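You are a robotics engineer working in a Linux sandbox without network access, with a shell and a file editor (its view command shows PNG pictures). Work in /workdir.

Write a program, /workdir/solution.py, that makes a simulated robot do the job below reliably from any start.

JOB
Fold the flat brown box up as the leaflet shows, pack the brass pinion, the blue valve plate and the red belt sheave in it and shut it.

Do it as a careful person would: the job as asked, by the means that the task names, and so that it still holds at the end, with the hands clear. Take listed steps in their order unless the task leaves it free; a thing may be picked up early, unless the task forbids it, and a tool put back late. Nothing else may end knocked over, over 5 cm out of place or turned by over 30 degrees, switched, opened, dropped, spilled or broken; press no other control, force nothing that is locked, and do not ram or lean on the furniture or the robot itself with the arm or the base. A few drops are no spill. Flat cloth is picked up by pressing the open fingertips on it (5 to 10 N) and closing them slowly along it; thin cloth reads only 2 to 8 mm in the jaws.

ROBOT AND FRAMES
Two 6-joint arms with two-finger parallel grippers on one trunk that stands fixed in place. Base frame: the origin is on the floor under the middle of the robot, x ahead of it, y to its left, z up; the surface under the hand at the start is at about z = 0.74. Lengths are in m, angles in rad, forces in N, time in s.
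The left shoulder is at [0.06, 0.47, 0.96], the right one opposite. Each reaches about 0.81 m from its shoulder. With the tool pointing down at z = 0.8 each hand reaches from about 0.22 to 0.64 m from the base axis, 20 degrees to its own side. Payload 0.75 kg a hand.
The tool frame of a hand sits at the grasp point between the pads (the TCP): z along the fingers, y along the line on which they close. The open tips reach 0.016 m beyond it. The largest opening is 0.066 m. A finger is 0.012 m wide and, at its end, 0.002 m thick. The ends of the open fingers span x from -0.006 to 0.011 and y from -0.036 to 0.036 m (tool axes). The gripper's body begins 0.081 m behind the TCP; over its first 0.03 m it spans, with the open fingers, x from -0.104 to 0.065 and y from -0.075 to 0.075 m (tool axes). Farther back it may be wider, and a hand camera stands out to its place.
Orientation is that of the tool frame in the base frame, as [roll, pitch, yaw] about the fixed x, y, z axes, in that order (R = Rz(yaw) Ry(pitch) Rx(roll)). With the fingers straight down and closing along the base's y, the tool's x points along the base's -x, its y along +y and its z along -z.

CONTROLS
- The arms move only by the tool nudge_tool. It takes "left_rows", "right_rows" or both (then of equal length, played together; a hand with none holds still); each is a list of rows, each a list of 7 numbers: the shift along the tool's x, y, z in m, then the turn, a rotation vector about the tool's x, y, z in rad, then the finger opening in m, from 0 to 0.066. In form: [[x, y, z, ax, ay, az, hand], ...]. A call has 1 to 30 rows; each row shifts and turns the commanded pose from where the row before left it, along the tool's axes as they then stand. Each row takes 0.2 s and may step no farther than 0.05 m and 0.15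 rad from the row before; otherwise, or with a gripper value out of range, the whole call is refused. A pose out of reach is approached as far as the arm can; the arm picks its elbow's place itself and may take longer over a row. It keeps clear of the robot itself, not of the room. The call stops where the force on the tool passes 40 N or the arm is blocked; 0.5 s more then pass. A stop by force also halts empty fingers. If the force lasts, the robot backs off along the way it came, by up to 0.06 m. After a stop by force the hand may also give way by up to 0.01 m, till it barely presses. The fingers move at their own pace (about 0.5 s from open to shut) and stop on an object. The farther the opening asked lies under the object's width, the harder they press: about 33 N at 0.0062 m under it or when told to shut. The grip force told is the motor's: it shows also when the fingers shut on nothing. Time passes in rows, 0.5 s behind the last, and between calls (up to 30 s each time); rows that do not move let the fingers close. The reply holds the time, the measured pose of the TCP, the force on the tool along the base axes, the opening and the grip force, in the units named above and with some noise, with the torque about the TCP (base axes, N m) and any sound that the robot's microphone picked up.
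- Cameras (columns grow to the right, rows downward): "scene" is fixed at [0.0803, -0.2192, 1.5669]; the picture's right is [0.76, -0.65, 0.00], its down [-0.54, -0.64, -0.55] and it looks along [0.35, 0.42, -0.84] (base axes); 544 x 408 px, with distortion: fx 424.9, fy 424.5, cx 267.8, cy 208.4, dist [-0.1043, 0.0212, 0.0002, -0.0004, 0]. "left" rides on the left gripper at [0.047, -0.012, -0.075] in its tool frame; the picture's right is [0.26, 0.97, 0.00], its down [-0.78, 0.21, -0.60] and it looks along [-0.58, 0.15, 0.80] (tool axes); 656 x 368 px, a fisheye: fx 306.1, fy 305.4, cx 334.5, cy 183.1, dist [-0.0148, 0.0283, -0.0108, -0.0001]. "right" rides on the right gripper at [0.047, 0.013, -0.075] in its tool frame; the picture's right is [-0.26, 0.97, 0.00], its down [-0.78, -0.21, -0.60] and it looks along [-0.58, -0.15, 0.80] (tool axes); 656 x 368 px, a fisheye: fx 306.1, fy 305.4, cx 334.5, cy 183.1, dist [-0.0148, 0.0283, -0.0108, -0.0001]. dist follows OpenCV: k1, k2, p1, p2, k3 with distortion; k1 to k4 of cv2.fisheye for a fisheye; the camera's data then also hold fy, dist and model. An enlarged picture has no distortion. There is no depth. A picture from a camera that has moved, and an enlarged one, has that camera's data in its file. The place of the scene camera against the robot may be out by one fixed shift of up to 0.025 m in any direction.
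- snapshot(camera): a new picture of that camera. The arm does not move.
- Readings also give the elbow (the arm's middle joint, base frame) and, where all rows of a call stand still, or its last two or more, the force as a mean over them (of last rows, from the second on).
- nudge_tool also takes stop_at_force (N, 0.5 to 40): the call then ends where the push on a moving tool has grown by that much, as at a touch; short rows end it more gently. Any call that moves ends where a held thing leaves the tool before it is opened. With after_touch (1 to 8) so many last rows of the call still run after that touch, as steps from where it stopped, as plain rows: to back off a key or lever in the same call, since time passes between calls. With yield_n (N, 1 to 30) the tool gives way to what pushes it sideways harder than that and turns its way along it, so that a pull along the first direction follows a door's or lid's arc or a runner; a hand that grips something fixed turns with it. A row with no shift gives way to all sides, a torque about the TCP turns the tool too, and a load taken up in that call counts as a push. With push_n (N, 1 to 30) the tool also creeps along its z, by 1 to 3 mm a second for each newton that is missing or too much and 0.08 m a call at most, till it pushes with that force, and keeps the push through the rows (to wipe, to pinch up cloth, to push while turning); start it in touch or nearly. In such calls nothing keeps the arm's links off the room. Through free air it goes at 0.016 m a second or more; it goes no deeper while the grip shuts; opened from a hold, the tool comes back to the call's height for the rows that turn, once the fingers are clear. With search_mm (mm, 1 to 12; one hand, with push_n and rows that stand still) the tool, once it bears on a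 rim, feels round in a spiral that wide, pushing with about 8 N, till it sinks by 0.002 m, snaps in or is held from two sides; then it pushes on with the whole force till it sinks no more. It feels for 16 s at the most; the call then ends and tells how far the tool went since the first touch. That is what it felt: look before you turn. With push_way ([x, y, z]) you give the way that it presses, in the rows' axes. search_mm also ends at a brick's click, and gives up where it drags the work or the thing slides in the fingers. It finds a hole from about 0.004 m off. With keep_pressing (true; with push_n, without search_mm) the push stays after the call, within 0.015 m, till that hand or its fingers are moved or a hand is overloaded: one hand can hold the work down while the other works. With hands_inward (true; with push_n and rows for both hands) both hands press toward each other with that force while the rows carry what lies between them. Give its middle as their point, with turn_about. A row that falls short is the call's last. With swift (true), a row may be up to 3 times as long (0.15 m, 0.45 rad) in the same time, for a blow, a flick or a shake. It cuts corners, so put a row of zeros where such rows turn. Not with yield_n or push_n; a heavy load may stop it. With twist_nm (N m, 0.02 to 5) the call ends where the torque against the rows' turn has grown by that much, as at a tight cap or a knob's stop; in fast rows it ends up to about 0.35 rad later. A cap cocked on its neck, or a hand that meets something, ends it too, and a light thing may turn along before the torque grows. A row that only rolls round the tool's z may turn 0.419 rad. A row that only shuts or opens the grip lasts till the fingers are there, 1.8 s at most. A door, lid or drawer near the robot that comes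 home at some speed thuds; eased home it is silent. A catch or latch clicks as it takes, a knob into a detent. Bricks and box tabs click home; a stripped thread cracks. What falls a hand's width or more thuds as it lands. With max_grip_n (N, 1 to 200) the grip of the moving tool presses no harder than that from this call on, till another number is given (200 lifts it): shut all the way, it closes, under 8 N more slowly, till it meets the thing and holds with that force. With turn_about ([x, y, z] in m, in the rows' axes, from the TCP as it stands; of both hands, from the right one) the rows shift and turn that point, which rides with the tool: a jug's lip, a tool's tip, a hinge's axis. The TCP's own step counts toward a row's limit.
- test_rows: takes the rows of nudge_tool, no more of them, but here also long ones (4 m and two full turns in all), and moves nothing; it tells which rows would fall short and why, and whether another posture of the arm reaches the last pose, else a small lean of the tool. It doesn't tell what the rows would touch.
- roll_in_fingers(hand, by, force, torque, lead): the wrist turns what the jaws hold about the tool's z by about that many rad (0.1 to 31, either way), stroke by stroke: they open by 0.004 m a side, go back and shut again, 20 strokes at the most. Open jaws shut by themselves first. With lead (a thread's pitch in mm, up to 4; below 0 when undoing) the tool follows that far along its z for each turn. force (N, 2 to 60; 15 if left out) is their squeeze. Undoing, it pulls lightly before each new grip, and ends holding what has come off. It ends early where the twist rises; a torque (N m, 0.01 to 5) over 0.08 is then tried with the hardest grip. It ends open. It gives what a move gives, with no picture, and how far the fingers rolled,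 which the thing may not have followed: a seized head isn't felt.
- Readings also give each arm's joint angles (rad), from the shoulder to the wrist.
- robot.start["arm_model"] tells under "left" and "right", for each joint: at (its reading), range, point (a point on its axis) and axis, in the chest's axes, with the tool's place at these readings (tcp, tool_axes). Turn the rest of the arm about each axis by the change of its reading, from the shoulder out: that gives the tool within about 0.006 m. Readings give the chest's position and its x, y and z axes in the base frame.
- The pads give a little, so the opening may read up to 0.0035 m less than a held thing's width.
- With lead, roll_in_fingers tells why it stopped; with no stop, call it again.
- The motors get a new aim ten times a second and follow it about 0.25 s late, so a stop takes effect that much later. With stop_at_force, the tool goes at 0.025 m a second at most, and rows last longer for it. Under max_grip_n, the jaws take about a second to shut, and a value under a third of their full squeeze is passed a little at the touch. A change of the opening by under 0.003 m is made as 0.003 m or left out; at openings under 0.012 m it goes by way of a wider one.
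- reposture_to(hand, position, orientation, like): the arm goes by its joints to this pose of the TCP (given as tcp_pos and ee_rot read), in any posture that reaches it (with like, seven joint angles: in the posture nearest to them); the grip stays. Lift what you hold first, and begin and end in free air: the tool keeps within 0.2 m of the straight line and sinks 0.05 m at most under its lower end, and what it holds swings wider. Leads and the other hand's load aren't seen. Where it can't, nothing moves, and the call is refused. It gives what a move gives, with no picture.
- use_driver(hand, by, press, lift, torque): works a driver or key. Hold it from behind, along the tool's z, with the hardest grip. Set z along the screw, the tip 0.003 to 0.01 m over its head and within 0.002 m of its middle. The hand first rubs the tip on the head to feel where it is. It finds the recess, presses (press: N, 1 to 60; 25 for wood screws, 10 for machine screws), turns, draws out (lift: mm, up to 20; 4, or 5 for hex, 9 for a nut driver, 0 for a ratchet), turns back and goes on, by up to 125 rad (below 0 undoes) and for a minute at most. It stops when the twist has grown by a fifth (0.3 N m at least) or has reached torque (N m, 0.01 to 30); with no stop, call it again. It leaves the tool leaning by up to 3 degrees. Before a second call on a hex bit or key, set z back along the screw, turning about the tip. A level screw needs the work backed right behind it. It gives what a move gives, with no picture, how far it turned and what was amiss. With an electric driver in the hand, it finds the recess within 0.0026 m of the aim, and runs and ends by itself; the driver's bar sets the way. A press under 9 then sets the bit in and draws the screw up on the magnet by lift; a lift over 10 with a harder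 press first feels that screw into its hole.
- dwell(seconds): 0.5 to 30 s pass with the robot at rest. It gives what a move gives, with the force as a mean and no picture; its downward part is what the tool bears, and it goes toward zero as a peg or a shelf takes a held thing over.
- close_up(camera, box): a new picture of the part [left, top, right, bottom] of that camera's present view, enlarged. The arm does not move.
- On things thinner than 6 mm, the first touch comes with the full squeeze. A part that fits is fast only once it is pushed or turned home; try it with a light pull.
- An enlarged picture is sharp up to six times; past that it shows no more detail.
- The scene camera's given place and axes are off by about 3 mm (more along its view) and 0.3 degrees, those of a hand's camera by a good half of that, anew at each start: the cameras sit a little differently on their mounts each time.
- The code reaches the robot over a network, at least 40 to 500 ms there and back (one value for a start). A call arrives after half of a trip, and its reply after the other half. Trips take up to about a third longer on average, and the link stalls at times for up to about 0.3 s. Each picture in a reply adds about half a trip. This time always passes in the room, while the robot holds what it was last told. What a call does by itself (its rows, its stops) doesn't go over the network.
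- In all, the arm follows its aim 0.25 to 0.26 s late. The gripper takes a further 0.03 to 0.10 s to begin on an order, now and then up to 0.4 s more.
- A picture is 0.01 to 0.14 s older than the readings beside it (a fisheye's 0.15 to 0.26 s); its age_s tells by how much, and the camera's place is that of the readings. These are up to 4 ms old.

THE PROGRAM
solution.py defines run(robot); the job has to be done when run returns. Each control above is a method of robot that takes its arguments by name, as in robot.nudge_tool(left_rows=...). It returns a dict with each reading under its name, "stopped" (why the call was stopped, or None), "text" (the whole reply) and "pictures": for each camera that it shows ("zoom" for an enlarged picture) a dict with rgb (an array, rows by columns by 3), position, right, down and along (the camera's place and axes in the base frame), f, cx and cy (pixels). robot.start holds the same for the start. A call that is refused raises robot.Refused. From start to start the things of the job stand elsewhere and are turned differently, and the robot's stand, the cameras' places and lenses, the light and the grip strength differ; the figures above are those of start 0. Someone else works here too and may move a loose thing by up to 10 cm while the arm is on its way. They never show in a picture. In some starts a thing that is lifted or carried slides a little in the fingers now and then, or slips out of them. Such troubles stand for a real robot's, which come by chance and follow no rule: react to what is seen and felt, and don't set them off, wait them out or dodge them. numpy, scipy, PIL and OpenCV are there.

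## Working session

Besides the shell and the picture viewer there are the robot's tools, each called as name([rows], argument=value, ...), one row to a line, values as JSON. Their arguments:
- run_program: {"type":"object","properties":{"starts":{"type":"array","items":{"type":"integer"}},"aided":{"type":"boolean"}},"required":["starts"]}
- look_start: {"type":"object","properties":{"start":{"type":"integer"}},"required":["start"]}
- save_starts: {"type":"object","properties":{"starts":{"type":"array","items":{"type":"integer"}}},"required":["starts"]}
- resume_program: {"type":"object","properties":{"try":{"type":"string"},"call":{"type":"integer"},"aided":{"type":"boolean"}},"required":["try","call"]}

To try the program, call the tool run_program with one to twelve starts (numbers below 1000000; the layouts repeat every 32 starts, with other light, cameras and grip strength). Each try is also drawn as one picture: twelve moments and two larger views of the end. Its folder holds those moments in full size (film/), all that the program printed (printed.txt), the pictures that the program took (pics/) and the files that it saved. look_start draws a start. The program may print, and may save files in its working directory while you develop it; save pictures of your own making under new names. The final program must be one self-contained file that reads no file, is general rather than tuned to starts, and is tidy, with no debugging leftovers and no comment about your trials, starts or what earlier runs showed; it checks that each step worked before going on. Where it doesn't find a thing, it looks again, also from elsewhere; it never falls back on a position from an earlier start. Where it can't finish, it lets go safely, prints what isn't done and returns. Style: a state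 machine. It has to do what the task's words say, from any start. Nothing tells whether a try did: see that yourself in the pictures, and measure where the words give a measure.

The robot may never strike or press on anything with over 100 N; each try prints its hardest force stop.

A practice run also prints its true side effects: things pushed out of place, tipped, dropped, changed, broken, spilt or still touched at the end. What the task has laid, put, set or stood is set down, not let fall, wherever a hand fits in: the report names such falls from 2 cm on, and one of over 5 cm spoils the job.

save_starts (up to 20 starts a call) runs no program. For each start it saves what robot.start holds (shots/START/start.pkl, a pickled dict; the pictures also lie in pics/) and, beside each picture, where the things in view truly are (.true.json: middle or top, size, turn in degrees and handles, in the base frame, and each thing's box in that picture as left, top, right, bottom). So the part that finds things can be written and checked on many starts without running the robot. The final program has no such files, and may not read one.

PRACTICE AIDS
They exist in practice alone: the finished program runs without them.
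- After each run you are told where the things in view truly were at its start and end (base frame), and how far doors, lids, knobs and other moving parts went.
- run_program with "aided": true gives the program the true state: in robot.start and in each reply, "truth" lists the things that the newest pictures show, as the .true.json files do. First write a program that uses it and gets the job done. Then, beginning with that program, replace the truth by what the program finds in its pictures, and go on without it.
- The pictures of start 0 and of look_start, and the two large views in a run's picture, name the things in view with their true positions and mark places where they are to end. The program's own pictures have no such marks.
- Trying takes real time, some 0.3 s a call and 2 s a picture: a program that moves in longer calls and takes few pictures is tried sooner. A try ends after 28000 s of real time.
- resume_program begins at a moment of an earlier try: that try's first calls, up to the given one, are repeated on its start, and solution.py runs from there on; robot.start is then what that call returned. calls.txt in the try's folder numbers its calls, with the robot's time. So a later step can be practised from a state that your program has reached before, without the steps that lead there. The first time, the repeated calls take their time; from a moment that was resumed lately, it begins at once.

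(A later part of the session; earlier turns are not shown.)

```bash
cd /workdir && cat dev/10_math.py dev/20_box.py dev/30_arm.py
```

```text
"""Folds the flat mailer box, packs three parts in it and shuts it."""
import re
from collections import Counter, namedtuple
from contextlib import suppress
from enum import Enum
from functools import partial

import cv2
import numpy as np
from scipy.ndimage import map_coordinates
from scipy.spatial.transform import Rotation

TABLE = 0.74
UP = np.array([0.0, 0.0, 1.0])


class Trouble(Exception):
    """A step did not work out."""


def unit(v):
    v = np.asarray(v, float)
    return v / np.linalg.norm(v, axis=-1, keepdims=True)


def rotation(vector):
    return Rotation.from_rotvec(vector).as_matrix()


def rotvec(matrix):
    return Rotation.from_matrix(matrix).as_rotvec()


def rz(a):
    c, s = np.cos(a), np.sin(a)
    return np.array([[c, -s, 0], [s, c, 0], [0, 0, 1.0]])


def ry(a):
    c, s = np.cos(a), np.sin(a)
    return np.array([[c, 0, s], [0, 1.0, 0], [-s, 0, c]])


def sin(degrees):
    return np.sin(np.radians(degrees))


def cos(degrees):
    return np.cos(np.radians(degrees))


def wrap(a):
    return (a + np.pi) % (2 * np.pi) - np.pi


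def tool_axes(along, closing):
    """Tool orientation with the fingers along one direction, closing as nearly as may be along the other."""
    z = unit(along)
    y = unit(closing - z * np.dot(closing, z))
    return np.stack([np.cross(y, z), y, z], 1)


# The blank: outlines in mm in the frame of its base (u across, v toward the lid, w up)

HALF = 0.0015
MIDDLE = 63
SIDE = [(91.5, -75), (136.5, -75), (136.5, 75), (91.5, 75)]
FRONT_EAR = [(94, -73.5), (94, -133), (125, -133), (135, -113), (135, -73.5)]
BACK_EAR = [(94, 73.5), (135, 73.5), (135, 105), (125, 125.5), (94, 125.5)]
WING = [(86, 127.5), (92, 129), (98, 132), (107, 140.5), (116, 152.5), (124.5, 168), (124.5, 244), (86, 258)]


def mirrored(outline):
    return [(-u, v) for u, v in outline[::-1]]


def symmetric(half):
    return half + mirrored(half)


# name: parent, a point on the crease, the axis about which it folds up, outline
PANELS = {
    "base": (None, (0, 0), (0, 0), symmetric([(91.5, -76.5), (91.5, 76.5)])),
    "far side": ("base", (91.5, 0), (0, -1), SIDE),
    "near side": ("base", (-91.5, 0), (0, 1), mirrored(SIDE)),
    "far front ear": ("far side", (0, -73.5), (-1, 0), FRONT_EAR),
    "near front ear": ("near side", (0, -73.5), (-1, 0), mirrored(FRONT_EAR)),
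    "far back ear": ("far side", (0, 73.5), (1, 0), BACK_EAR),
    "near back ear": ("near side", (0, 73.5), (1, 0), mirrored(BACK_EAR)),
    "front wall": ("base", (0, -76.5), (-1, 0), symmetric([(93, -123), (93, -83), (91.5, -76.5)])),
    "wall top": ("front wall", (0, -121.5), (-1, 0), symmetric([(88.5, -128.2), (88.5, -121.5)])),
    "inner wall": ("wall top", (0, -128.2), (-1, 0),
                   symmetric([(33, -172.5), (34, -176), (66, -176), (67, -172.5), (85.5, -172.5), (88.5, -128.2)])),
    "back wall": ("base", (0, 76.5), (1, 0), symmetric([(91.5, 76.5), (91.5, 123)])),
    "lid": ("back wall", (0, 121.5), (1, 0), symmetric([(88, 121.5), (88, 266.5)])),
    "far wing": ("lid", (86, 0), (0, -1), WING),
    "near wing": ("lid", (-86, 0), (0, 1), mirrored(WING)),
    "flap": ("lid", (0, 265), (1, 0), symmetric([(83, 265), (71, 302)])),
}
NAMES = list(PANELS)
CREASES = NAMES[1:]


def carried_by(name):
    """The creases between a panel and the base."""
    return [] if name == "base" else [name] + carried_by(PANELS[name][0])


def margin(u, v):
    """How far a point of the blank keeps from its cuts and creases, in mm."""
    return max(cv2.pointPolygonTest(np.float32(panel[3]), (u, v), True) for panel in PANELS.values())


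def outline_samples(spacing=3.0):
    rows = []
    for index, name in enumerate(NAMES):
        corners = np.array(PANELS[name][3], float)
        for a, b in zip(corners, np.roll(corners, -1, 0)):
            length = np.linalg.norm(b - a)
            t = (b - a) / length
            rows += [(index, *(a + t * s), t[1], -t[0]) for s in np.arange(2, length - 1.9, spacing)]
    rows = np.array(rows)
    flat = np.zeros(len(rows))
    return rows[:, 0].astype(int), np.c_[rows[:, 1:3] / 1000, flat], np.c_[rows[:, 3:], flat]


def panel_raster(name):
    """The panel drawn at two pixels a mm, with the middle of the base at row 400 and column 300."""
    image = np.zeros((1040, 600), np.uint8)
    cv2.fillPoly(image, [np.int32((np.array(PANELS[name][3]) * 2 + (300, 400)) * 16)], 1, shift=4)
    return image.astype(bool)


EDGE_PANEL, EDGE_POINT, EDGE_NORMAL = outline_samples()
RASTERS = [panel_raster(name) for name in NAMES]
CARRIES = np.array([[crease in carried_by(name) for crease in CREASES] for name in NAMES])


class Box:
    """Where the box is and how far each crease is folded (degrees)."""

    def __init__(self, x=0.0, y=0.0, yaw=0.0):
        self.origin = np.array([x, y, TABLE + HALF])
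        self.axes = rz(yaw)
        self.angle = dict.fromkeys(CREASES, 0.0)

    @property
    def yaw(self):
        return np.arctan2(self.axes[1, 0], self.axes[0, 0])

    @property
    def footprint(self):
        corners = [self.on(name, *corner)[:2] for name in NAMES for corner in PANELS[name][3]]
        return cv2.convexHull(np.float32(corners))[:, 0]

    def copy(self, angles=()):
        other = Box()
        other.origin, other.axes, other.angle = self.origin.copy(), self.axes.copy(), {**self.angle, **dict(angles)}
        return other

    def frame(self, name):
        """Rotation and shift that take a panel from the flat blank to its place."""
        if name == "base":
            return self.axes, self.origin
        parent, pivot, axis, _ = PANELS[name]
        axes, shift = self.frame(parent)
        pivot = np.array([*pivot, 0]) / 1000
        turned = axes @ rotation(np.array([*axis, 0]) * np.radians(self.angle[name]))
        return turned, shift + (axes - turned) @ pivot

    def at(self, u, v, w):
        """The place at u and v from the middle of the base and w over its underside, in mm."""
        return self.origin + self.axes @ (np.array([u, v, w]) / 1000 - HALF * UP)

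    def local(self, point):
        return (self.axes.T @ (point - self.origin) + HALF * UP) * 1000

    def way(self, u, v, w):
        return self.axes @ np.array([u, v, w], float)

    def on(self, name, u, v, w=0.0):
        """The place of a point of the blank, w mm off the panel's middle toward its inner face."""
        axes, shift = self.frame(name)
        return shift + axes @ np.array([u, v, w]) / 1000

    def cast(self, eye, rays):
        """For each ray from the eye: the nearest panel that it hits (or -1) and how far along the ray."""
        hit, depth = np.full(len(rays), -1), np.full(len(rays), np.inf)
        for index, name in enumerate(NAMES):
            axes, shift = self.frame(name)
            start, way = axes.T @ (eye - shift), rays @ axes
            for height in (-HALF, 0, HALF):
                far = (height - start[2]) / (way[:, 2] + 1e-12)
                cell = np.rint(np.clip((start[:2] + way[:, :2] * far[:, None]) * 2000 + (300, 400), 0, (599, 1039)))
                met = RASTERS[index][cell[:, 1].astype(int), cell[:, 0].astype(int)] & (far > 0) & (far < depth)
                hit[met], depth[met] = index, far[met]
        return hit, depth


# The arms. A pose is that of the point where the shut fingertips meet.

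UPPER_ARM, BEND, FOREARM, HAND = 0.30586, 0.1961, 0.300, 0.1997
TIP = np.array([0.0025, 0.0, 0.016])
OPEN = 0.066
LOWEST = np.array([-3.0, -1.75, 0.40, -3.0, -1.78, -3.0])
HIGHEST = np.array([3.0, 1.20, 3.00, 3.0, 2.14, 3.0])
STIFFNESS = np.array([73.0, 280.0, 215.0, 58.0, 85.0, 25.0])
FRICTION = np.array([4.7, 12.5, 8.0, 2.0, 1.5, 5.0]) / 1000
SAG = np.array([0.0, -8.0, 3.0, 0.0, -2.5, 0.0]) / 1000

Step = namedtuple("Step", "q opening force")


class OutOfReach(Trouble):
    pass


class Arm:
    """One arm: its kinematics, what is known of its errors, and the steps that it is to take next."""

    def __init__(self, name, reply):
        self.name = name
        self.side = 1 if name == "left" else -1
        self.shoulder = np.array([0.06, 0.47 * self.side, reply["chest position"][2]])
        self.signs = np.array([-1, 1, 1, -1, 1, -1.0]) if name == "left" else np.ones(6)
        self.offset, self.shift, self.bias = np.zeros(6), np.zeros(3), SAG.copy()
        self.read(reply)
        self.anchor(self.opening)

    def chain(self, q):
        """Fingertip pose and Jacobian of a faultless arm."""
        waist = rz(q[0])
        elbow = self.shoulder + waist @ ry(q[1] + BEND)[:, 2] * UPPER_ARM
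        forearm = waist @ ry(q[1] + q[2])
        wrist = elbow + forearm[:, 2] * FOREARM
        rolled = forearm @ rz(q[3])
        axes = rolled @ ry(q[4]) @ rz(q[5])
        tip = wrist + axes @ (TIP + HAND * UP)
        turns = np.array([UP, waist[:, 1], waist[:, 1], forearm[:, 2], rolled[:, 1], axes[:, 2]])
        points = np.array([self.shoulder, self.shoulder, elbow, wrist, wrist, wrist])
        return tip, axes, np.vstack([np.cross(turns, tip - points).T, turns.T])

    def place(self, q):
        """The true pose at these joint readings."""
        tip, axes, _ = self.chain(q + self.offset)
        return tip + self.shift, axes

    def solve(self, tip, axes, near):
        """The joint readings, nearest to those given, at which the true pose is this one."""
        d = tip - self.shift - axes @ (TIP + HAND * UP) - self.shoulder
        c = (d @ d - UPPER_ARM ** 2 - FOREARM ** 2) / (2 * UPPER_ARM * FOREARM)
        if abs(c) > 1:
            raise OutOfReach(f"the {self.name} arm does not reach {np.round(tip, 3)}")
        bend = np.arccos(c)
        q1 = np.arctan2(d[1], d[0])
        q2 = np.arctan2(np.hypot(d[0], d[1]), d[2]) - np.arctan2(FOREARM * np.sin(bend), UPPER_ARM + FOREARM * c) - BEND
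        m = (rz(q1) @ ry(q2 + bend + BEND)).T @ axes
        q4, q5, q6 = np.arctan2(m[1, 2], m[0, 2]), np.arccos(np.clip(m[2, 2], -1, 1)), np.arctan2(m[2, 1], -m[2, 0])
        both = wrap(np.array([[q1, q2, bend + BEND, q4, q5, q6],
                              [q1, q2, bend + BEND, q4 + np.pi, -q5, q6 + np.pi]]) - self.offset)
        q = min(both, key=lambda q: np.abs(q - near).sum())
        if (q < LOWEST).any() or (q > HIGHEST).any():
            raise OutOfReach(f"the {self.name} arm meets a joint limit at {np.round(tip, 3)}")
        return q

    def read(self, reply):
        """Blends the readings of the joints and of the tool into one set of joint angles."""
        joints = reply[self.name + "_joint angles"]
        q = np.array(joints[:2] + joints[3:]) * self.signs
        tip, axes, jacobian = self.chain(q)
        told = Rotation.from_euler("xyz", reply[self.name + "_ee_rot"]).as_matrix()
        miss = np.r_[reply[self.name + "_tcp_pos"] + axes @ TIP - tip, rotvec(told @ axes.T)]
        weight = 1 / np.array([0.0003] * 3 + [0.002] * 3)
        system = np.vstack([jacobian * weight[:, None], np.eye(6) / 0.0007])
        self.q = q + np.linalg.lstsq(system, np.r_[miss * weight, np.zeros(6)], rcond=None)[0]
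        self.opening = reply[self.name + "_gripper_width"]
        self.force = np.array(reply[self.name + "_contact_force"])

    def anchor(self, opening):
        """The robot's own aim now is the pose that it reads."""
        self.aim, self.way, self.steps = self.q.copy(), np.zeros(6), []
        self.done = Step(self.q.copy(), min(opening, OPEN), np.zeros(3))

    @property
    def last(self):
        return self.steps[-1] if self.steps else self.done

    @property
    def pose(self):
        return self.place(self.q)

    @property
    def target(self):
        return self.place(self.last.q)

    @property
    def miss(self):
        return self.pose[0] - self.place(self.done.q)[0]

    def line(self, tip=None, axes=None, opening=None, force=None, pace=0.02, rows=1):
        """Queues a straight move, pace m a row. The force is what the tool is to press with at its end."""
        first = self.last
        start, was = self.target
        tip, axes = start if tip is None else np.asarray(tip), was if axes is None else axes
        opening = first.opening if opening is None else opening
        force = first.force if force is None else np.asarray(force, float)
        turn = rotvec(was.T @ axes)
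        rows = max(rows, int(np.ceil(max(np.linalg.norm(tip - start), 0.25 * np.linalg.norm(turn)) / pace)))
        for share in np.arange(1, rows + 1) / rows:
            q = self.solve(start + (tip - start) * share, was @ rotation(turn * share), self.last.q)
            self.steps.append(Step(q, opening, first.force + (force - first.force) * share))

    def swing(self, tip, axes, opening=None):
        """Queues a move by the joints that eases to its end."""
        first = self.last
        q = self.solve(tip, axes, first.q * [1, 1, 1, 0.3, 0, 0.3] + [0, 0, 0, 0, 1, 0])
        probes = [self.chain(first.q + (q - first.q) * share) for share in np.linspace(0, 1, 9)]
        rows = 2 + int(8 * max(max(np.linalg.norm(b[0] - a[0]) / 0.042, np.linalg.norm(rotvec(a[1].T @ b[1])) / 0.13)
                               for a, b in zip(probes, probes[1:])))
        shares = np.cumsum(np.minimum(np.arange(rows, 0, -1) ** 2, 6))
        self.steps += [Step(first.q + (q - first.q) * share, first.opening if opening is None else opening, np.zeros(3))
                       for share in shares / shares[-1]]

    def wait(self, rows=1, opening=None):
        self.steps += [self.last if opening is None else self.last._replace(opening=opening)] * rows

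    def command(self, step):
        """The joint aims that bring the arm to a step against its friction, its sag and the load."""
        was, now = (s.q + self.chain(s.q)[2][:3].T @ s.force / STIFFNESS for s in (self.done, step))
        if step.force[2] < -15 and np.allclose(step.q, self.done.q, atol=1e-4):
            was = step.q
        self.way, self.done = np.clip(self.way + (now - was) / 0.001, -1, 1), step
        return now + self.bias + FRICTION * self.way

    def learn(self):
        """Takes note of how far from its aim a free arm has come to rest."""
        if not self.done.force.any() and self.target[0][2] > TABLE + 0.015 and np.linalg.norm(self.miss) < 0.012:
            self.bias = self.bias + 0.5 * (self.done.q - self.q)

    def row(self, aim, opening):
        (tip, axes, _), (new_tip, new_axes, _) = self.chain(self.aim), self.chain(aim)
        self.aim = aim
        shift = axes.T @ (new_tip - new_axes @ TIP - tip) + TIP
        return [*map(float, shift), *map(float, rotvec(axes.T @ new_axes)), float(np.clip(opening, 0, OPEN))]

    def parts(self, aim):
        """Into how many rows the way to this aim has to be cut."""
        (tip, axes, _), (new_tip, new_axes, _) = self.chain(self.aim), self.chain(aim)
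        return 1 + int(max(np.linalg.norm(new_tip - tip) / 0.045, np.linalg.norm(rotvec(axes.T @ new_axes)) / 0.14))


class Arms:
    """Plays the queued steps of both arms together."""

    def __init__(self, robot):
        self.robot, self.reply, self.clicks = robot, robot.start, 0
        self.left, self.right = self.both = Arm("left", robot.start), Arm("right", robot.start)

    def take(self, reply):
        self.reply = reply
        for arm in self.both:
            arm.read(reply)

    def level(self):
        """Lets the arm with fewer steps wait for the other."""
        longest = max(len(arm.steps) for arm in self.both)
        for arm in self.both:
            arm.wait(longest - len(arm.steps))

    def rows(self, plan):
        """One call's rows from the start of the plan, and for each row the entry of the plan that it leads to."""
        rows, entries = {arm.name + "_rows": [] for arm in self.both}, []
        for index, entry in enumerate(plan):
            parts = max(arm.parts(aim) for arm, (aim, _) in zip(self.both, entry))
            if len(entries) + parts > 30:
                break
            for left in range(parts, 0, -1):
                for arm, (aim, opening) in zip(self.both, entry):
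                    rows[arm.name + "_rows"].append(arm.row(arm.aim + (aim - arm.aim) / left, opening))
            entries += [index] * parts
        return rows, entries

    def play(self, carrying=False):
        """Card that slips from between the fingers stops a call too; the move then goes on."""
        travelling = [arm for arm in self.both if np.abs(arm.last.q - arm.done.q).max() > 0.05 and not carrying]
        idle = [arm for arm in self.both if not arm.steps]
        self.level()
        plan = [[(arm.aim if arm in idle else arm.command(step), step.opening) for arm, step in zip(self.both, steps)]
                for steps in zip(self.left.steps, self.right.steps)]
        for arm in self.both:
            arm.steps = []
        slips = 0
        while plan:
            rows, entries = self.rows(plan)
            self.take(self.robot.nudge_tool(**rows))
            barred = re.search(r".*(out of reach|would meet).*", self.reply["text"])
            stop = self.reply["stopped"] or (barred[0] if barred else "")
            self.clicks += str(self.reply.get("heard")).count("click")
            if not stop:
                plan = plan[entries[-1] + 1:]
                continue
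            row = re.search(r"row (\d+)", stop)
            plan = plan[entries[min(int(row[1]), len(entries)) - 1 if row else -1]:]
            if carrying or slips > 10 or "held thing" not in stop:
                for arm, (_, opening) in zip(self.both, plan[0]):
                    arm.anchor(opening)
                raise Trouble(f"a move was cut short: {stop}")
            self.halted(self.both, stop)  #dev
            slips += 1
            for arm in self.both:
                arm.aim = arm.q.copy()
        for arm in travelling:
            arm.learn()
```

```bash
cd /workdir && cat dev/40_sight.py dev/45_parts.py
```

```text
# Sight: the box's outline in the pictures tells its place, its creases and the errors of the arms

BOX, FOLDS = slice(0, 6), slice(6, 20)
JOINTS = {"left": slice(20, 26), "right": slice(35, 41)}
SHIFT = {"left": slice(26, 29), "right": slice(41, 44)}
MOUNT = {"left": slice(29, 35), "right": slice(44, 50), "scene": slice(50, 56)}
BLUR = slice(56, 62)
AREA = np.array([[0.15, -0.55], [0.85, 0.75]])


def balanced(picture):
    """The picture without its colour cast, as told by the robot's own dark grey parts."""
    rgb = cv2.GaussianBlur(np.asarray(picture, np.float32), (0, 0), 0.7)
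    bright, clipped = rgb.mean(2), rgb[..., 0] > 245
    grey = rgb[(bright > 12) & (bright < np.clip(np.percentile(bright, 30), 30, 70))]
    grey = grey[np.ptp(grey, axis=1) < 0.45 * grey.mean(1)]
    if len(grey) > 500:
        rgb /= np.median(grey / grey.mean(1, keepdims=True), 0) ** 0.85
    red, green, blue = rgb.transpose(2, 0, 1)
    red[clipped] = np.maximum(red, green + 0.67 * (green - blue))[clipped]
    return rgb


def rimmed(patches, rim):
    """Those patches whose border has a good share of the rim's colour."""
    count, labels = cv2.connectedComponents(np.uint8(patches))
    borders = np.int32(cv2.dilate(np.float32(labels), np.ones((5, 5))))[~patches]
    return patches & (np.bincount(borders, rim[~patches], count) > 0.25 * np.bincount(borders, minlength=count))[labels]


class View:
    """A picture with the place of its camera."""

    def __init__(self, picture, camera, arm=None):
        self.picture, self.camera, self.arm = picture, camera, arm
        self.q = arm.q.copy() if arm else None
        self.told = (np.array(picture["position"]), Rotation.from_matrix(
            np.stack([picture["right"], picture["down"], picture["along"]], 1)).as_matrix())
        self.eye, self.axes = self.told
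        self.rgb = balanced(picture["rgb"])
        red, green, blue = self.rgb.transpose(2, 0, 1)
        self.bright, self.warmth = self.rgb.mean(2), np.log((red + 5) / (blue + 5))
        self.yellowness = (green - blue) / np.maximum(red - blue, 1)
        self.card = (self.warmth > 0.22) & (self.warmth < 0.8) & (np.abs(self.yellowness - 0.6) < 0.25) & (self.bright > 35)
        self.table = (self.warmth < -0.04) & (self.warmth > -0.45) & (self.bright > 45)
        yellow = (self.warmth > 0.2) & (self.yellowness > np.interp(self.warmth, (0.5, 0.7), (0.72, 0.52)))
        self.paint = {"red": (self.warmth > 0.45) & (np.abs(self.yellowness) < 0.3),
                      "blue": (self.warmth < -0.55) & (self.bright > 15),
                      "brass": yellow | rimmed(np.asarray(picture["rgb"])[..., 0] > 238, yellow)}

    def correct(self, mount):
        """Puts the camera where the errors of its arm and of its mount say that it is."""
        self.eye, self.axes = self.told
        if self.arm:
            (read_tip, read_axes, _), (tip, axes) = self.arm.chain(self.q), self.arm.place(self.q)
            turn = axes @ read_axes.T
            self.eye, self.axes = tip + turn @ (self.eye - read_tip), turn @ self.axes
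        self.eye, self.axes = self.eye + self.axes @ mount[:3], self.axes @ rotation(mount[3:])

    def project(self, points):
        x, y, z = np.moveaxis((points - self.eye) @ self.axes, -1, 0)
        model, k = self.picture.get("model"), self.picture.get("dist")
        if model == "fisheye":
            r = np.hypot(x, y) + 1e-12
            t = np.arctan2(r, z)
            scale = t * np.polyval([*k[::-1], 1], np.minimum(t, 1.4) ** 2) / r
            a, b = x * scale, y * scale
        else:
            a, b = x / np.maximum(z, 1e-3), y / np.maximum(z, 1e-3)
            if model == "radial":
                r2 = np.minimum(a * a + b * b, 1.5)
                scale = np.polyval([k[4], k[1], k[0], 1], r2)
                a, b = (a * scale + 2 * k[2] * a * b + k[3] * (r2 + 2 * a * a),
                        b * scale + k[2] * (r2 + 2 * b * b) + 2 * k[3] * a * b)
        f = self.picture["f"]
        return np.stack([f * a + self.picture["cx"], self.picture.get("fy", f) * b + self.picture["cy"]], -1)

    def plan(self, image, height, cell, area=AREA):
        """The picture as seen from straight above on a level plane: rows along x, columns along y."""
        x, y = np.meshgrid(*(np.arange(a, b, cell) for a, b in zip(*area)), indexing="ij")
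        points = np.stack([x, y, np.full(x.shape, height)], -1)
        return self.sample(image, self.project(points), 0) * (unit(points - self.eye) @ self.axes[:, 2] > 0.4)

    def table_limits(self):
        """The least x and the least y up to which the picture shows the table's top."""
        cell = 0.004
        top = cv2.morphologyEx(np.uint8(self.plan(self.table, TABLE, cell) > 0.5), cv2.MORPH_OPEN, np.ones((5, 5)))
        _, labels, stats, _ = cv2.connectedComponentsWithStats(top)
        reaches = AREA[0, 0] + cell * (stats[:, cv2.CC_STAT_TOP] + stats[:, cv2.CC_STAT_HEIGHT])
        top = top * (reaches > 0.45)[labels]
        return AREA[0] + cell * np.array([np.argmax(np.r_[top.sum(axis) * cell > 0.06, True]) for axis in (1, 0)])

    @staticmethod
    def sample(image, pixels, outside=np.nan):
        return map_coordinates(image.astype(np.float32), [pixels[..., 1], pixels[..., 0]], order=1, cval=outside)


def twist(about, axes):
    """What shifts along these axes and turns round them through a point do, as shifts and turns about the origin."""
    return np.block([[axes, np.cross(about, axes.T).T], [np.zeros((3, 3)), axes]])


class Tracker:
    """A Kalman filter over the box and the errors of arms and cameras, fed with the box's edges."""

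    def __init__(self, arms):
        self.arms, self.box = arms, Box()
        self.mount = {camera: np.zeros(6) for camera in MOUNT}
        spread = np.zeros(BLUR.stop)
        for hand in JOINTS:
            spread[JOINTS[hand]] = [0.012, 0.012, 0.015, 0.05, 0.05, 0.05]
            spread[SHIFT[hand]] = 0.002
            spread[MOUNT[hand]] = [0.0015] * 3 + [0.003] * 3
        spread[MOUNT["scene"]] = [0.012] * 3 + [0.005] * 3
        self.covariance = np.diag(spread ** 2)

    def forget(self, indices, spread):
        self.covariance[indices, :] = self.covariance[:, indices] = 0
        self.covariance[indices, indices] = np.square(spread)

    def loosen(self, mm=2.0, degrees=1.0):
        """The box may have slid; it lies flat on the table."""
        self.box.origin[2], self.box.axes = TABLE + HALF, rz(self.box.yaw)
        self.covariance[[0, 1, 5], [0, 1, 5]] += np.array([mm / 1000, mm / 1000, np.radians(degrees)]) ** 2
        self.forget([2, 3, 4], [0.0001, 0.001, 0.001])

    def expect(self, angles, spread):
        """Sets creases to these angles, give or take so many degrees."""
        self.box.angle.update(angles)
        self.forget([FOLDS.start + CREASES.index(crease) for crease in angles], np.radians(spread))

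    def doubt(self, crease):
        index = FOLDS.start + CREASES.index(crease)
        return np.degrees(np.sqrt(self.covariance[index, index]))

    def apply(self, change):
        self.box.origin = self.box.origin + change[:3]
        self.box.axes = rotation(change[3:6]) @ self.box.axes
        for crease, turn in zip(CREASES, change[FOLDS]):
            self.box.angle[crease] += np.degrees(turn)
        for arm in self.arms.both:
            arm.offset = arm.offset + change[JOINTS[arm.name]]
            arm.shift = arm.shift + change[SHIFT[arm.name]]
        for camera in MOUNT:
            self.mount[camera] = self.mount[camera] + change[MOUNT[camera]]

    def influence(self, view, points, panels, gradient):
        """How each unknown changes a pixel measure that has this gradient at these points of the box."""
        wrench = np.c_[gradient, np.cross(points, gradient)]
        rows = np.zeros((len(points), BLUR.stop))
        rows[:, BOX] = wrench @ twist(self.box.origin, np.eye(3))
        for index, crease in enumerate(CREASES):
            _, pivot, axis, _ = PANELS[crease]
            axis = self.box.frame(crease)[0] @ [*axis, 0]
            rows[:, FOLDS.start + index] = wrench @ np.r_[np.cross(self.box.on(crease, *pivot), axis), axis]
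        rows[:, FOLDS] *= CARRIES[panels]
        rows[:, MOUNT[view.camera]] = rows[:, BLUR] = -wrench @ twist(view.eye, view.axes)
        if view.arm:
            tip, _, jacobian = view.arm.chain(view.q + view.arm.offset)
            rows[:, JOINTS[view.camera]] = -wrench @ twist(tip, np.eye(3)) @ jacobian
            rows[:, SHIFT[view.camera]] = -gradient
        return rows

    def outline(self, view):
        """The points where the box should stand against the background, and the picture's normal there."""
        frames = [self.box.frame(name) for name in NAMES]
        axes, shifts = np.array([f[0] for f in frames])[EDGE_PANEL], np.array([f[1] for f in frames])[EDGE_PANEL]
        points = np.einsum("nij,nj->ni", axes, EDGE_POINT) + shifts
        outward, face = np.einsum("nij,nj->ni", axes, EDGE_NORMAL), axes[:, :, 2]
        rays = points - view.eye
        corner = np.sign((rays * face).sum(1) * (rays * outward).sum(1))[:, None]
        points = points - corner * HALF * face
        rays = points - view.eye
        across = unit(np.cross(rays, np.cross(face, outward)))
        across *= np.sign((across * (outward - corner * face)).sum(1))[:, None]
        margin = 3 * np.linalg.norm(rays, axis=1)[:, None] / view.picture["f"]
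        free = (self.box.cast(view.eye, rays + across * margin)[0] < 0) & (rays @ view.axes[:, 2] > 0.01)
        points, across, tangent = points[free], across[free], np.cross(face, outward)[free]
        pixels = view.project(points)
        slopes = np.stack([(view.project(points + step) - pixels) * 1e5 for step in np.eye(3) / 1e5], 2)
        normal = unit(np.einsum("nij,nj->ni", slopes, tangent)[:, ::-1] * (1, -1) + 1e-9)
        gradient = np.einsum("ni,nij->nj", normal, slopes)
        sign = np.sign((gradient * across).sum(1))[:, None]
        return points, EDGE_PANEL[free], pixels, normal * sign, gradient * sign

    @staticmethod
    def edges(view, pixels, normal, reach):
        """How far along each normal the card gives way to the background, and where it does so at all."""
        steps = np.arange(-np.ceil(reach.max()) - 4, np.ceil(reach.max()) + 4.1, 0.5)
        line = pixels[:, None] + steps[None, :, None] * normal[:, None]
        contrast, card, warmth, bright = (view.sample(image, line) for image in (
            view.rgb[..., 0] - view.rgb[..., 2], view.card, view.warmth, view.bright))
        fall = np.nan_to_num(contrast[:, 5:-7] - contrast[:, 7:-5])
        near = np.abs(steps[6:-6]) / reach[:, None]
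        lit = bright[:, 12:] / (bright[:, :-12] + 1)
        behind = (warmth[:, 12:] < -0.04) & (lit > 0.3) | (warmth[:, 12:] < 0.12) & (lit > 0.55)
        fits = (card[:, :-12] > 0.5) & behind & (near <= 1)
        score = np.where(fits, fall * (1 - 0.5 * near), 0)
        each, best = np.arange(len(pixels)), np.clip(score.argmax(1), 1, score.shape[1] - 2)
        a, b, c = fall[each, best - 1], fall[each, best], fall[each, best + 1]
        return steps[6:-6][best] + 0.25 * np.clip((a - c) / (a - 2 * b + c - 1e-6), -1, 1), score[each, best] > 4

    def known(self, degrees):
        """The panels whose creases are known that well."""
        return [name for name in NAMES if all(self.doubt(crease) < degrees for crease in carried_by(name))]

    def stencil(self, box, eye, cell):
        """The box's shadow on the table round its middle, as cast from the eye, with a rim of the other sign."""
        known, middle = self.known(10), 90
        sure, whole = np.zeros((2, 2 * middle + 1, 2 * middle + 1), np.uint8)
        for name in NAMES:
            axes, shift = box.frame(name)
            rays = np.array(PANELS[name][3]) / 1000 @ axes[:, :2].T + shift - eye
            stretch = 1 / np.maximum(rays[:, 2:] / (box.origin[2] - eye[2]), 0.1)
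            corners = (eye + rays * stretch - box.origin)[:, 1::-1] / cell + middle
            for image in (sure, whole) if name in known and stretch.max() < 1.3 else (whole,):
                cv2.fillPoly(image, [np.int32(corners * 16)], 1, shift=4)
        return sure.astype(np.float32) - (cv2.dilate(sure, np.ones((9, 9))) > whole)

    def search(self, views, turn, reach, shape=()):
        """The place near the present one where the box covers most card, and how many square m of it."""
        cell, best, box = 0.004, (-np.inf, None), self.box.copy(shape)
        plans = [view.plan(view.card.astype(np.float32) - view.table, TABLE + 2 * HALF, cell) for view in views]
        places = AREA[0] + cell * np.moveaxis(np.indices(plans[0].shape), 0, -1)
        too_far = np.linalg.norm(places - self.box.origin[:2], axis=-1) > reach
        for yaw in self.box.yaw + np.radians(np.arange(-turn, turn, 3)):
            box.axes = rz(yaw)
            score = sum(cv2.filter2D(plan, -1, self.stencil(box, view.eye, cell), borderType=cv2.BORDER_CONSTANT)
                        for view, plan in zip(views, plans)) * cell ** 2 - too_far
            if score.max() > best[0]:
                best = score.max(), Box(*places.reshape(-1, 2)[score.argmax()], yaw)
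        return best[1], best[0]

    def relocate(self, views, guesses):
        """Searches for the box in its present shape and in a sample of the guesses at it."""
        shapes = [{}] + guesses[::max(1, len(guesses) // 9)]
        seen, area = max((self.search(views, 45, 0.16, shape) for shape in shapes), key=lambda match: match[1])
        if area < 0.012:
            raise Trouble("the box is out of sight")
        self.box.origin, self.box.axes = seen.origin, seen.axes
        self.loosen(12, 4)

    @staticmethod
    def cover(view, box, names):
        """Where in the picture these panels are."""
        image = np.zeros(view.card.shape, np.uint8)
        for name in names:
            axes, shift = box.frame(name)
            pixels = view.project(EDGE_POINT[EDGE_PANEL == NAMES.index(name)] @ axes.T + shift)
            cv2.fillPoly(image, [np.int32(np.clip(pixels, -2000, 2000) * 16)], 1, shift=4)
        return image > 0

    def scan(self, views, guesses):
        """For each guess at some creases: by how many square mm the panels on them cover more card than table."""
        moved = [name for name in NAMES if guesses[0].keys() & carried_by(name)]
        scores = np.zeros(len(guesses))
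        for view in views:
            free = ~self.cover(view, self.box, [name for name in NAMES if name not in moved])
            pixel = 1000 * np.linalg.norm(self.box.on(moved[0], *PANELS[moved[0]][3][0]) - view.eye) / view.picture["f"]
            evidence = (view.card.astype(np.float32) - view.table) * free * pixel ** 2
            scores += [evidence[self.cover(view, self.box.copy(guess), moved)].sum() for guess in guesses]
        return scores

    def misfit(self, views):
        """The share of table among what shows where the box should be."""
        covers = [self.cover(view, self.box, self.known(5)) for view in views]
        table, card = np.sum([(view.table[on].sum(), view.card[on].sum()) for view, on in zip(views, covers)], 0)
        return table / (table + card + 1)

    def leap(self, view, seen):
        """The likeliest change of the unknowns that puts the box where a search saw it."""
        spots = [(u, v, 3) for u in (-90, 90) for v in (-120, 0, 120, 240)]
        points, goals = (np.array([box.at(*spot) for spot in spots]) for box in (self.box, seen))
        rows, misses = [], []
        for point, goal in zip(points, goals):
            ray = unit(goal - view.eye)
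            across = np.eye(3) - np.outer(ray, ray)
            rows.append(self.influence(view, np.array([point] * 3), [0] * 3, across))
            misses.append(across @ (goal - point))
        rows, misses = np.vstack(rows), np.concatenate(misses)
        gain = self.covariance @ rows.T
        return gain @ np.linalg.solve(rows @ gain + 0.008 ** 2 * np.eye(len(rows)), misses)

    def update(self, view, wide=False):
        """Fits the model to a picture. Returns how many points of its outline lie on an edge there."""
        view.correct(self.mount[view.camera])
        seen, area = self.search([view], 18, 0.1) if wide else (None, 0)
        self.forget(list(range(BLUR.start, BLUR.stop)), [0.0003] * 3 + [0.0015] * 3)
        prior = self.covariance + 1e-14 * np.eye(BLUR.stop)
        information, change = np.linalg.inv(prior), self.leap(view, seen) if area > 0.023 else np.zeros(BLUR.stop)
        self.apply(change)
        for limit in (30, 30, 20, 12, 8, 5, 3, 2.5):
            view.correct(self.mount[view.camera] + change[BLUR])
            points, panels, pixels, normal, gradient = self.outline(view)
            rows = self.influence(view, points, panels, gradient)
            reach = np.clip(3 * np.sqrt(((rows @ prior) * rows).sum(1)), 2.5, limit)
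            miss, found = self.edges(view, pixels, normal, reach) if len(points) else (reach, reach < 0)
            if found.sum() < 12:
                self.apply(-change)
                return 0
            rows, miss, step = rows[found], miss[found], np.zeros(BLUR.stop)
            for floor in (max(0.5, limit / 4), max(0.5, limit / 8), 0.5, 0.5, 0.5):
                left = miss - rows @ step
                scale = max(floor, 1.5 * np.median(np.abs(left)))
                weight = 0.25 / (scale ** 2 + left ** 2)
                total = information + rows.T @ (rows * weight[:, None])
                step = np.linalg.solve(total, rows.T @ (weight * miss) - information @ change)
            self.apply(step)
            change = change + step
        self.covariance = np.linalg.inv(total)
        view.correct(self.mount[view.camera] + change[BLUR])
        return int((np.abs(miss - rows @ step) < 1.0).sum())


# The parts: outlines in m, the width that the fingers take and the place in the box in mm

THICK = 0.018
CIRCLE = np.array([(cos(a), sin(a)) for a in range(0, 360, 15)])


class Part:
    def __init__(self, name, paint, outline, spot):
        self.name, self.paint, self.outline, self.spot = name, paint, np.array(outline), spot
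        self.width, self.radius = np.ptp(self.outline[:, 1]), np.linalg.norm(self.outline, axis=1).max()
        self.round = len(outline) > 4
        self.place, self.yaw = None, 0.0

    @property
    def footprint(self):
        return self.place[:2] + self.outline @ rz(self.yaw)[:2, :2].T

    def silhouette(self, eye, middle, yaw, cell, size):
        """The part as the eye sees it, drawn round its middle on the level of its top."""
        top = self.outline @ rz(yaw)[:2, :2].T
        foot = top + (eye[:2] - middle[:2] - top) * THICK / (eye[2] - middle[2] + THICK)
        image = np.zeros((2 * size + 1, 2 * size + 1), np.uint8)
        corners = np.int32((np.vstack([top, foot])[:, ::-1] / cell + size) * 16)
        return cv2.fillConvexPoly(image, cv2.convexHull(corners), 1, shift=4)

    def fit(self, view, evidence, middle):
        """The share of the part that shows near a guess, and the place of its top's middle and its yaw there."""
        cell, size, reach = 0.001, 65, 30
        corner = middle[:2] - (size + reach) * cell
        plan = view.plan(evidence, middle[2], cell, (corner, corner + (2 * (size + reach) + 0.5) * cell))
        inside, around = np.maximum(plan, -0.7).astype(np.float32), np.maximum(plan, 0).astype(np.float32)
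        best = (-np.inf,)
        for yaw in np.radians([0] if self.round else np.arange(0, 180, 3)):
            shape = self.silhouette(view.eye, middle, yaw, cell, size)
            rim = cv2.dilate(shape, np.ones((17, 17))) - shape
            score = (cv2.matchTemplate(inside, shape.astype(np.float32), cv2.TM_CCORR)
                     - cv2.matchTemplate(around, rim.astype(np.float32), cv2.TM_CCORR)) / shape.sum()
            if score.max() > best[0]:
                peak = np.argwhere(score > score.max() - 0.01).mean(0)
                best = score.max(), middle + np.r_[(peak - reach) * cell, 0], yaw
        return best

    def find(self, view, box):
        """The best match of the part in a picture: its share, its place and its yaw."""
        paint, on_box = view.paint[self.paint], Tracker.cover(view, box, NAMES)
        evidence = np.where(paint, 1.0, -1.0 * (view.table | view.card))
        if self.paint == "brass":
            evidence[view.card & ~paint & (cv2.dilate(np.uint8(on_box), np.ones((7, 7))) == 0)] = 0.6
        cell = 0.004
        plan = view.plan(np.maximum(evidence, 0), TABLE + THICK, cell).astype(np.float32)
        blobs = cv2.blur(plan, (11, 11)) - 1.5 * cv2.blur(plan, (31, 31))
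        peaks = np.argwhere((blobs == cv2.dilate(blobs, np.ones((13, 13)))) & (blobs > 0.1))
        peaks = sorted(peaks, key=lambda peak: -blobs[tuple(peak)])[:3]
        guesses = [np.r_[AREA[0] + cell * peak, TABLE + THICK] for peak in peaks]
        for guess in guesses:
            guess[2] += 2 * HALF * (box.cast(guess, -UP[None])[0][0] >= 0)
        return max((self.fit(view, evidence, guess) for guess in guesses), key=lambda fit: fit[0], default=(0, None, 0))


def parts():
    return [Part("brass pinion", "brass", 0.0235 * CIRCLE, (-32, -28)),
            Part("blue valve plate", "blue", np.array([(33, 20), (-33, 20), (-33, -20), (33, -20)]) / 1000, (35, 0)),
            Part("red belt sheave", "red", 0.025 * CIRCLE, (-32, 30))]
```

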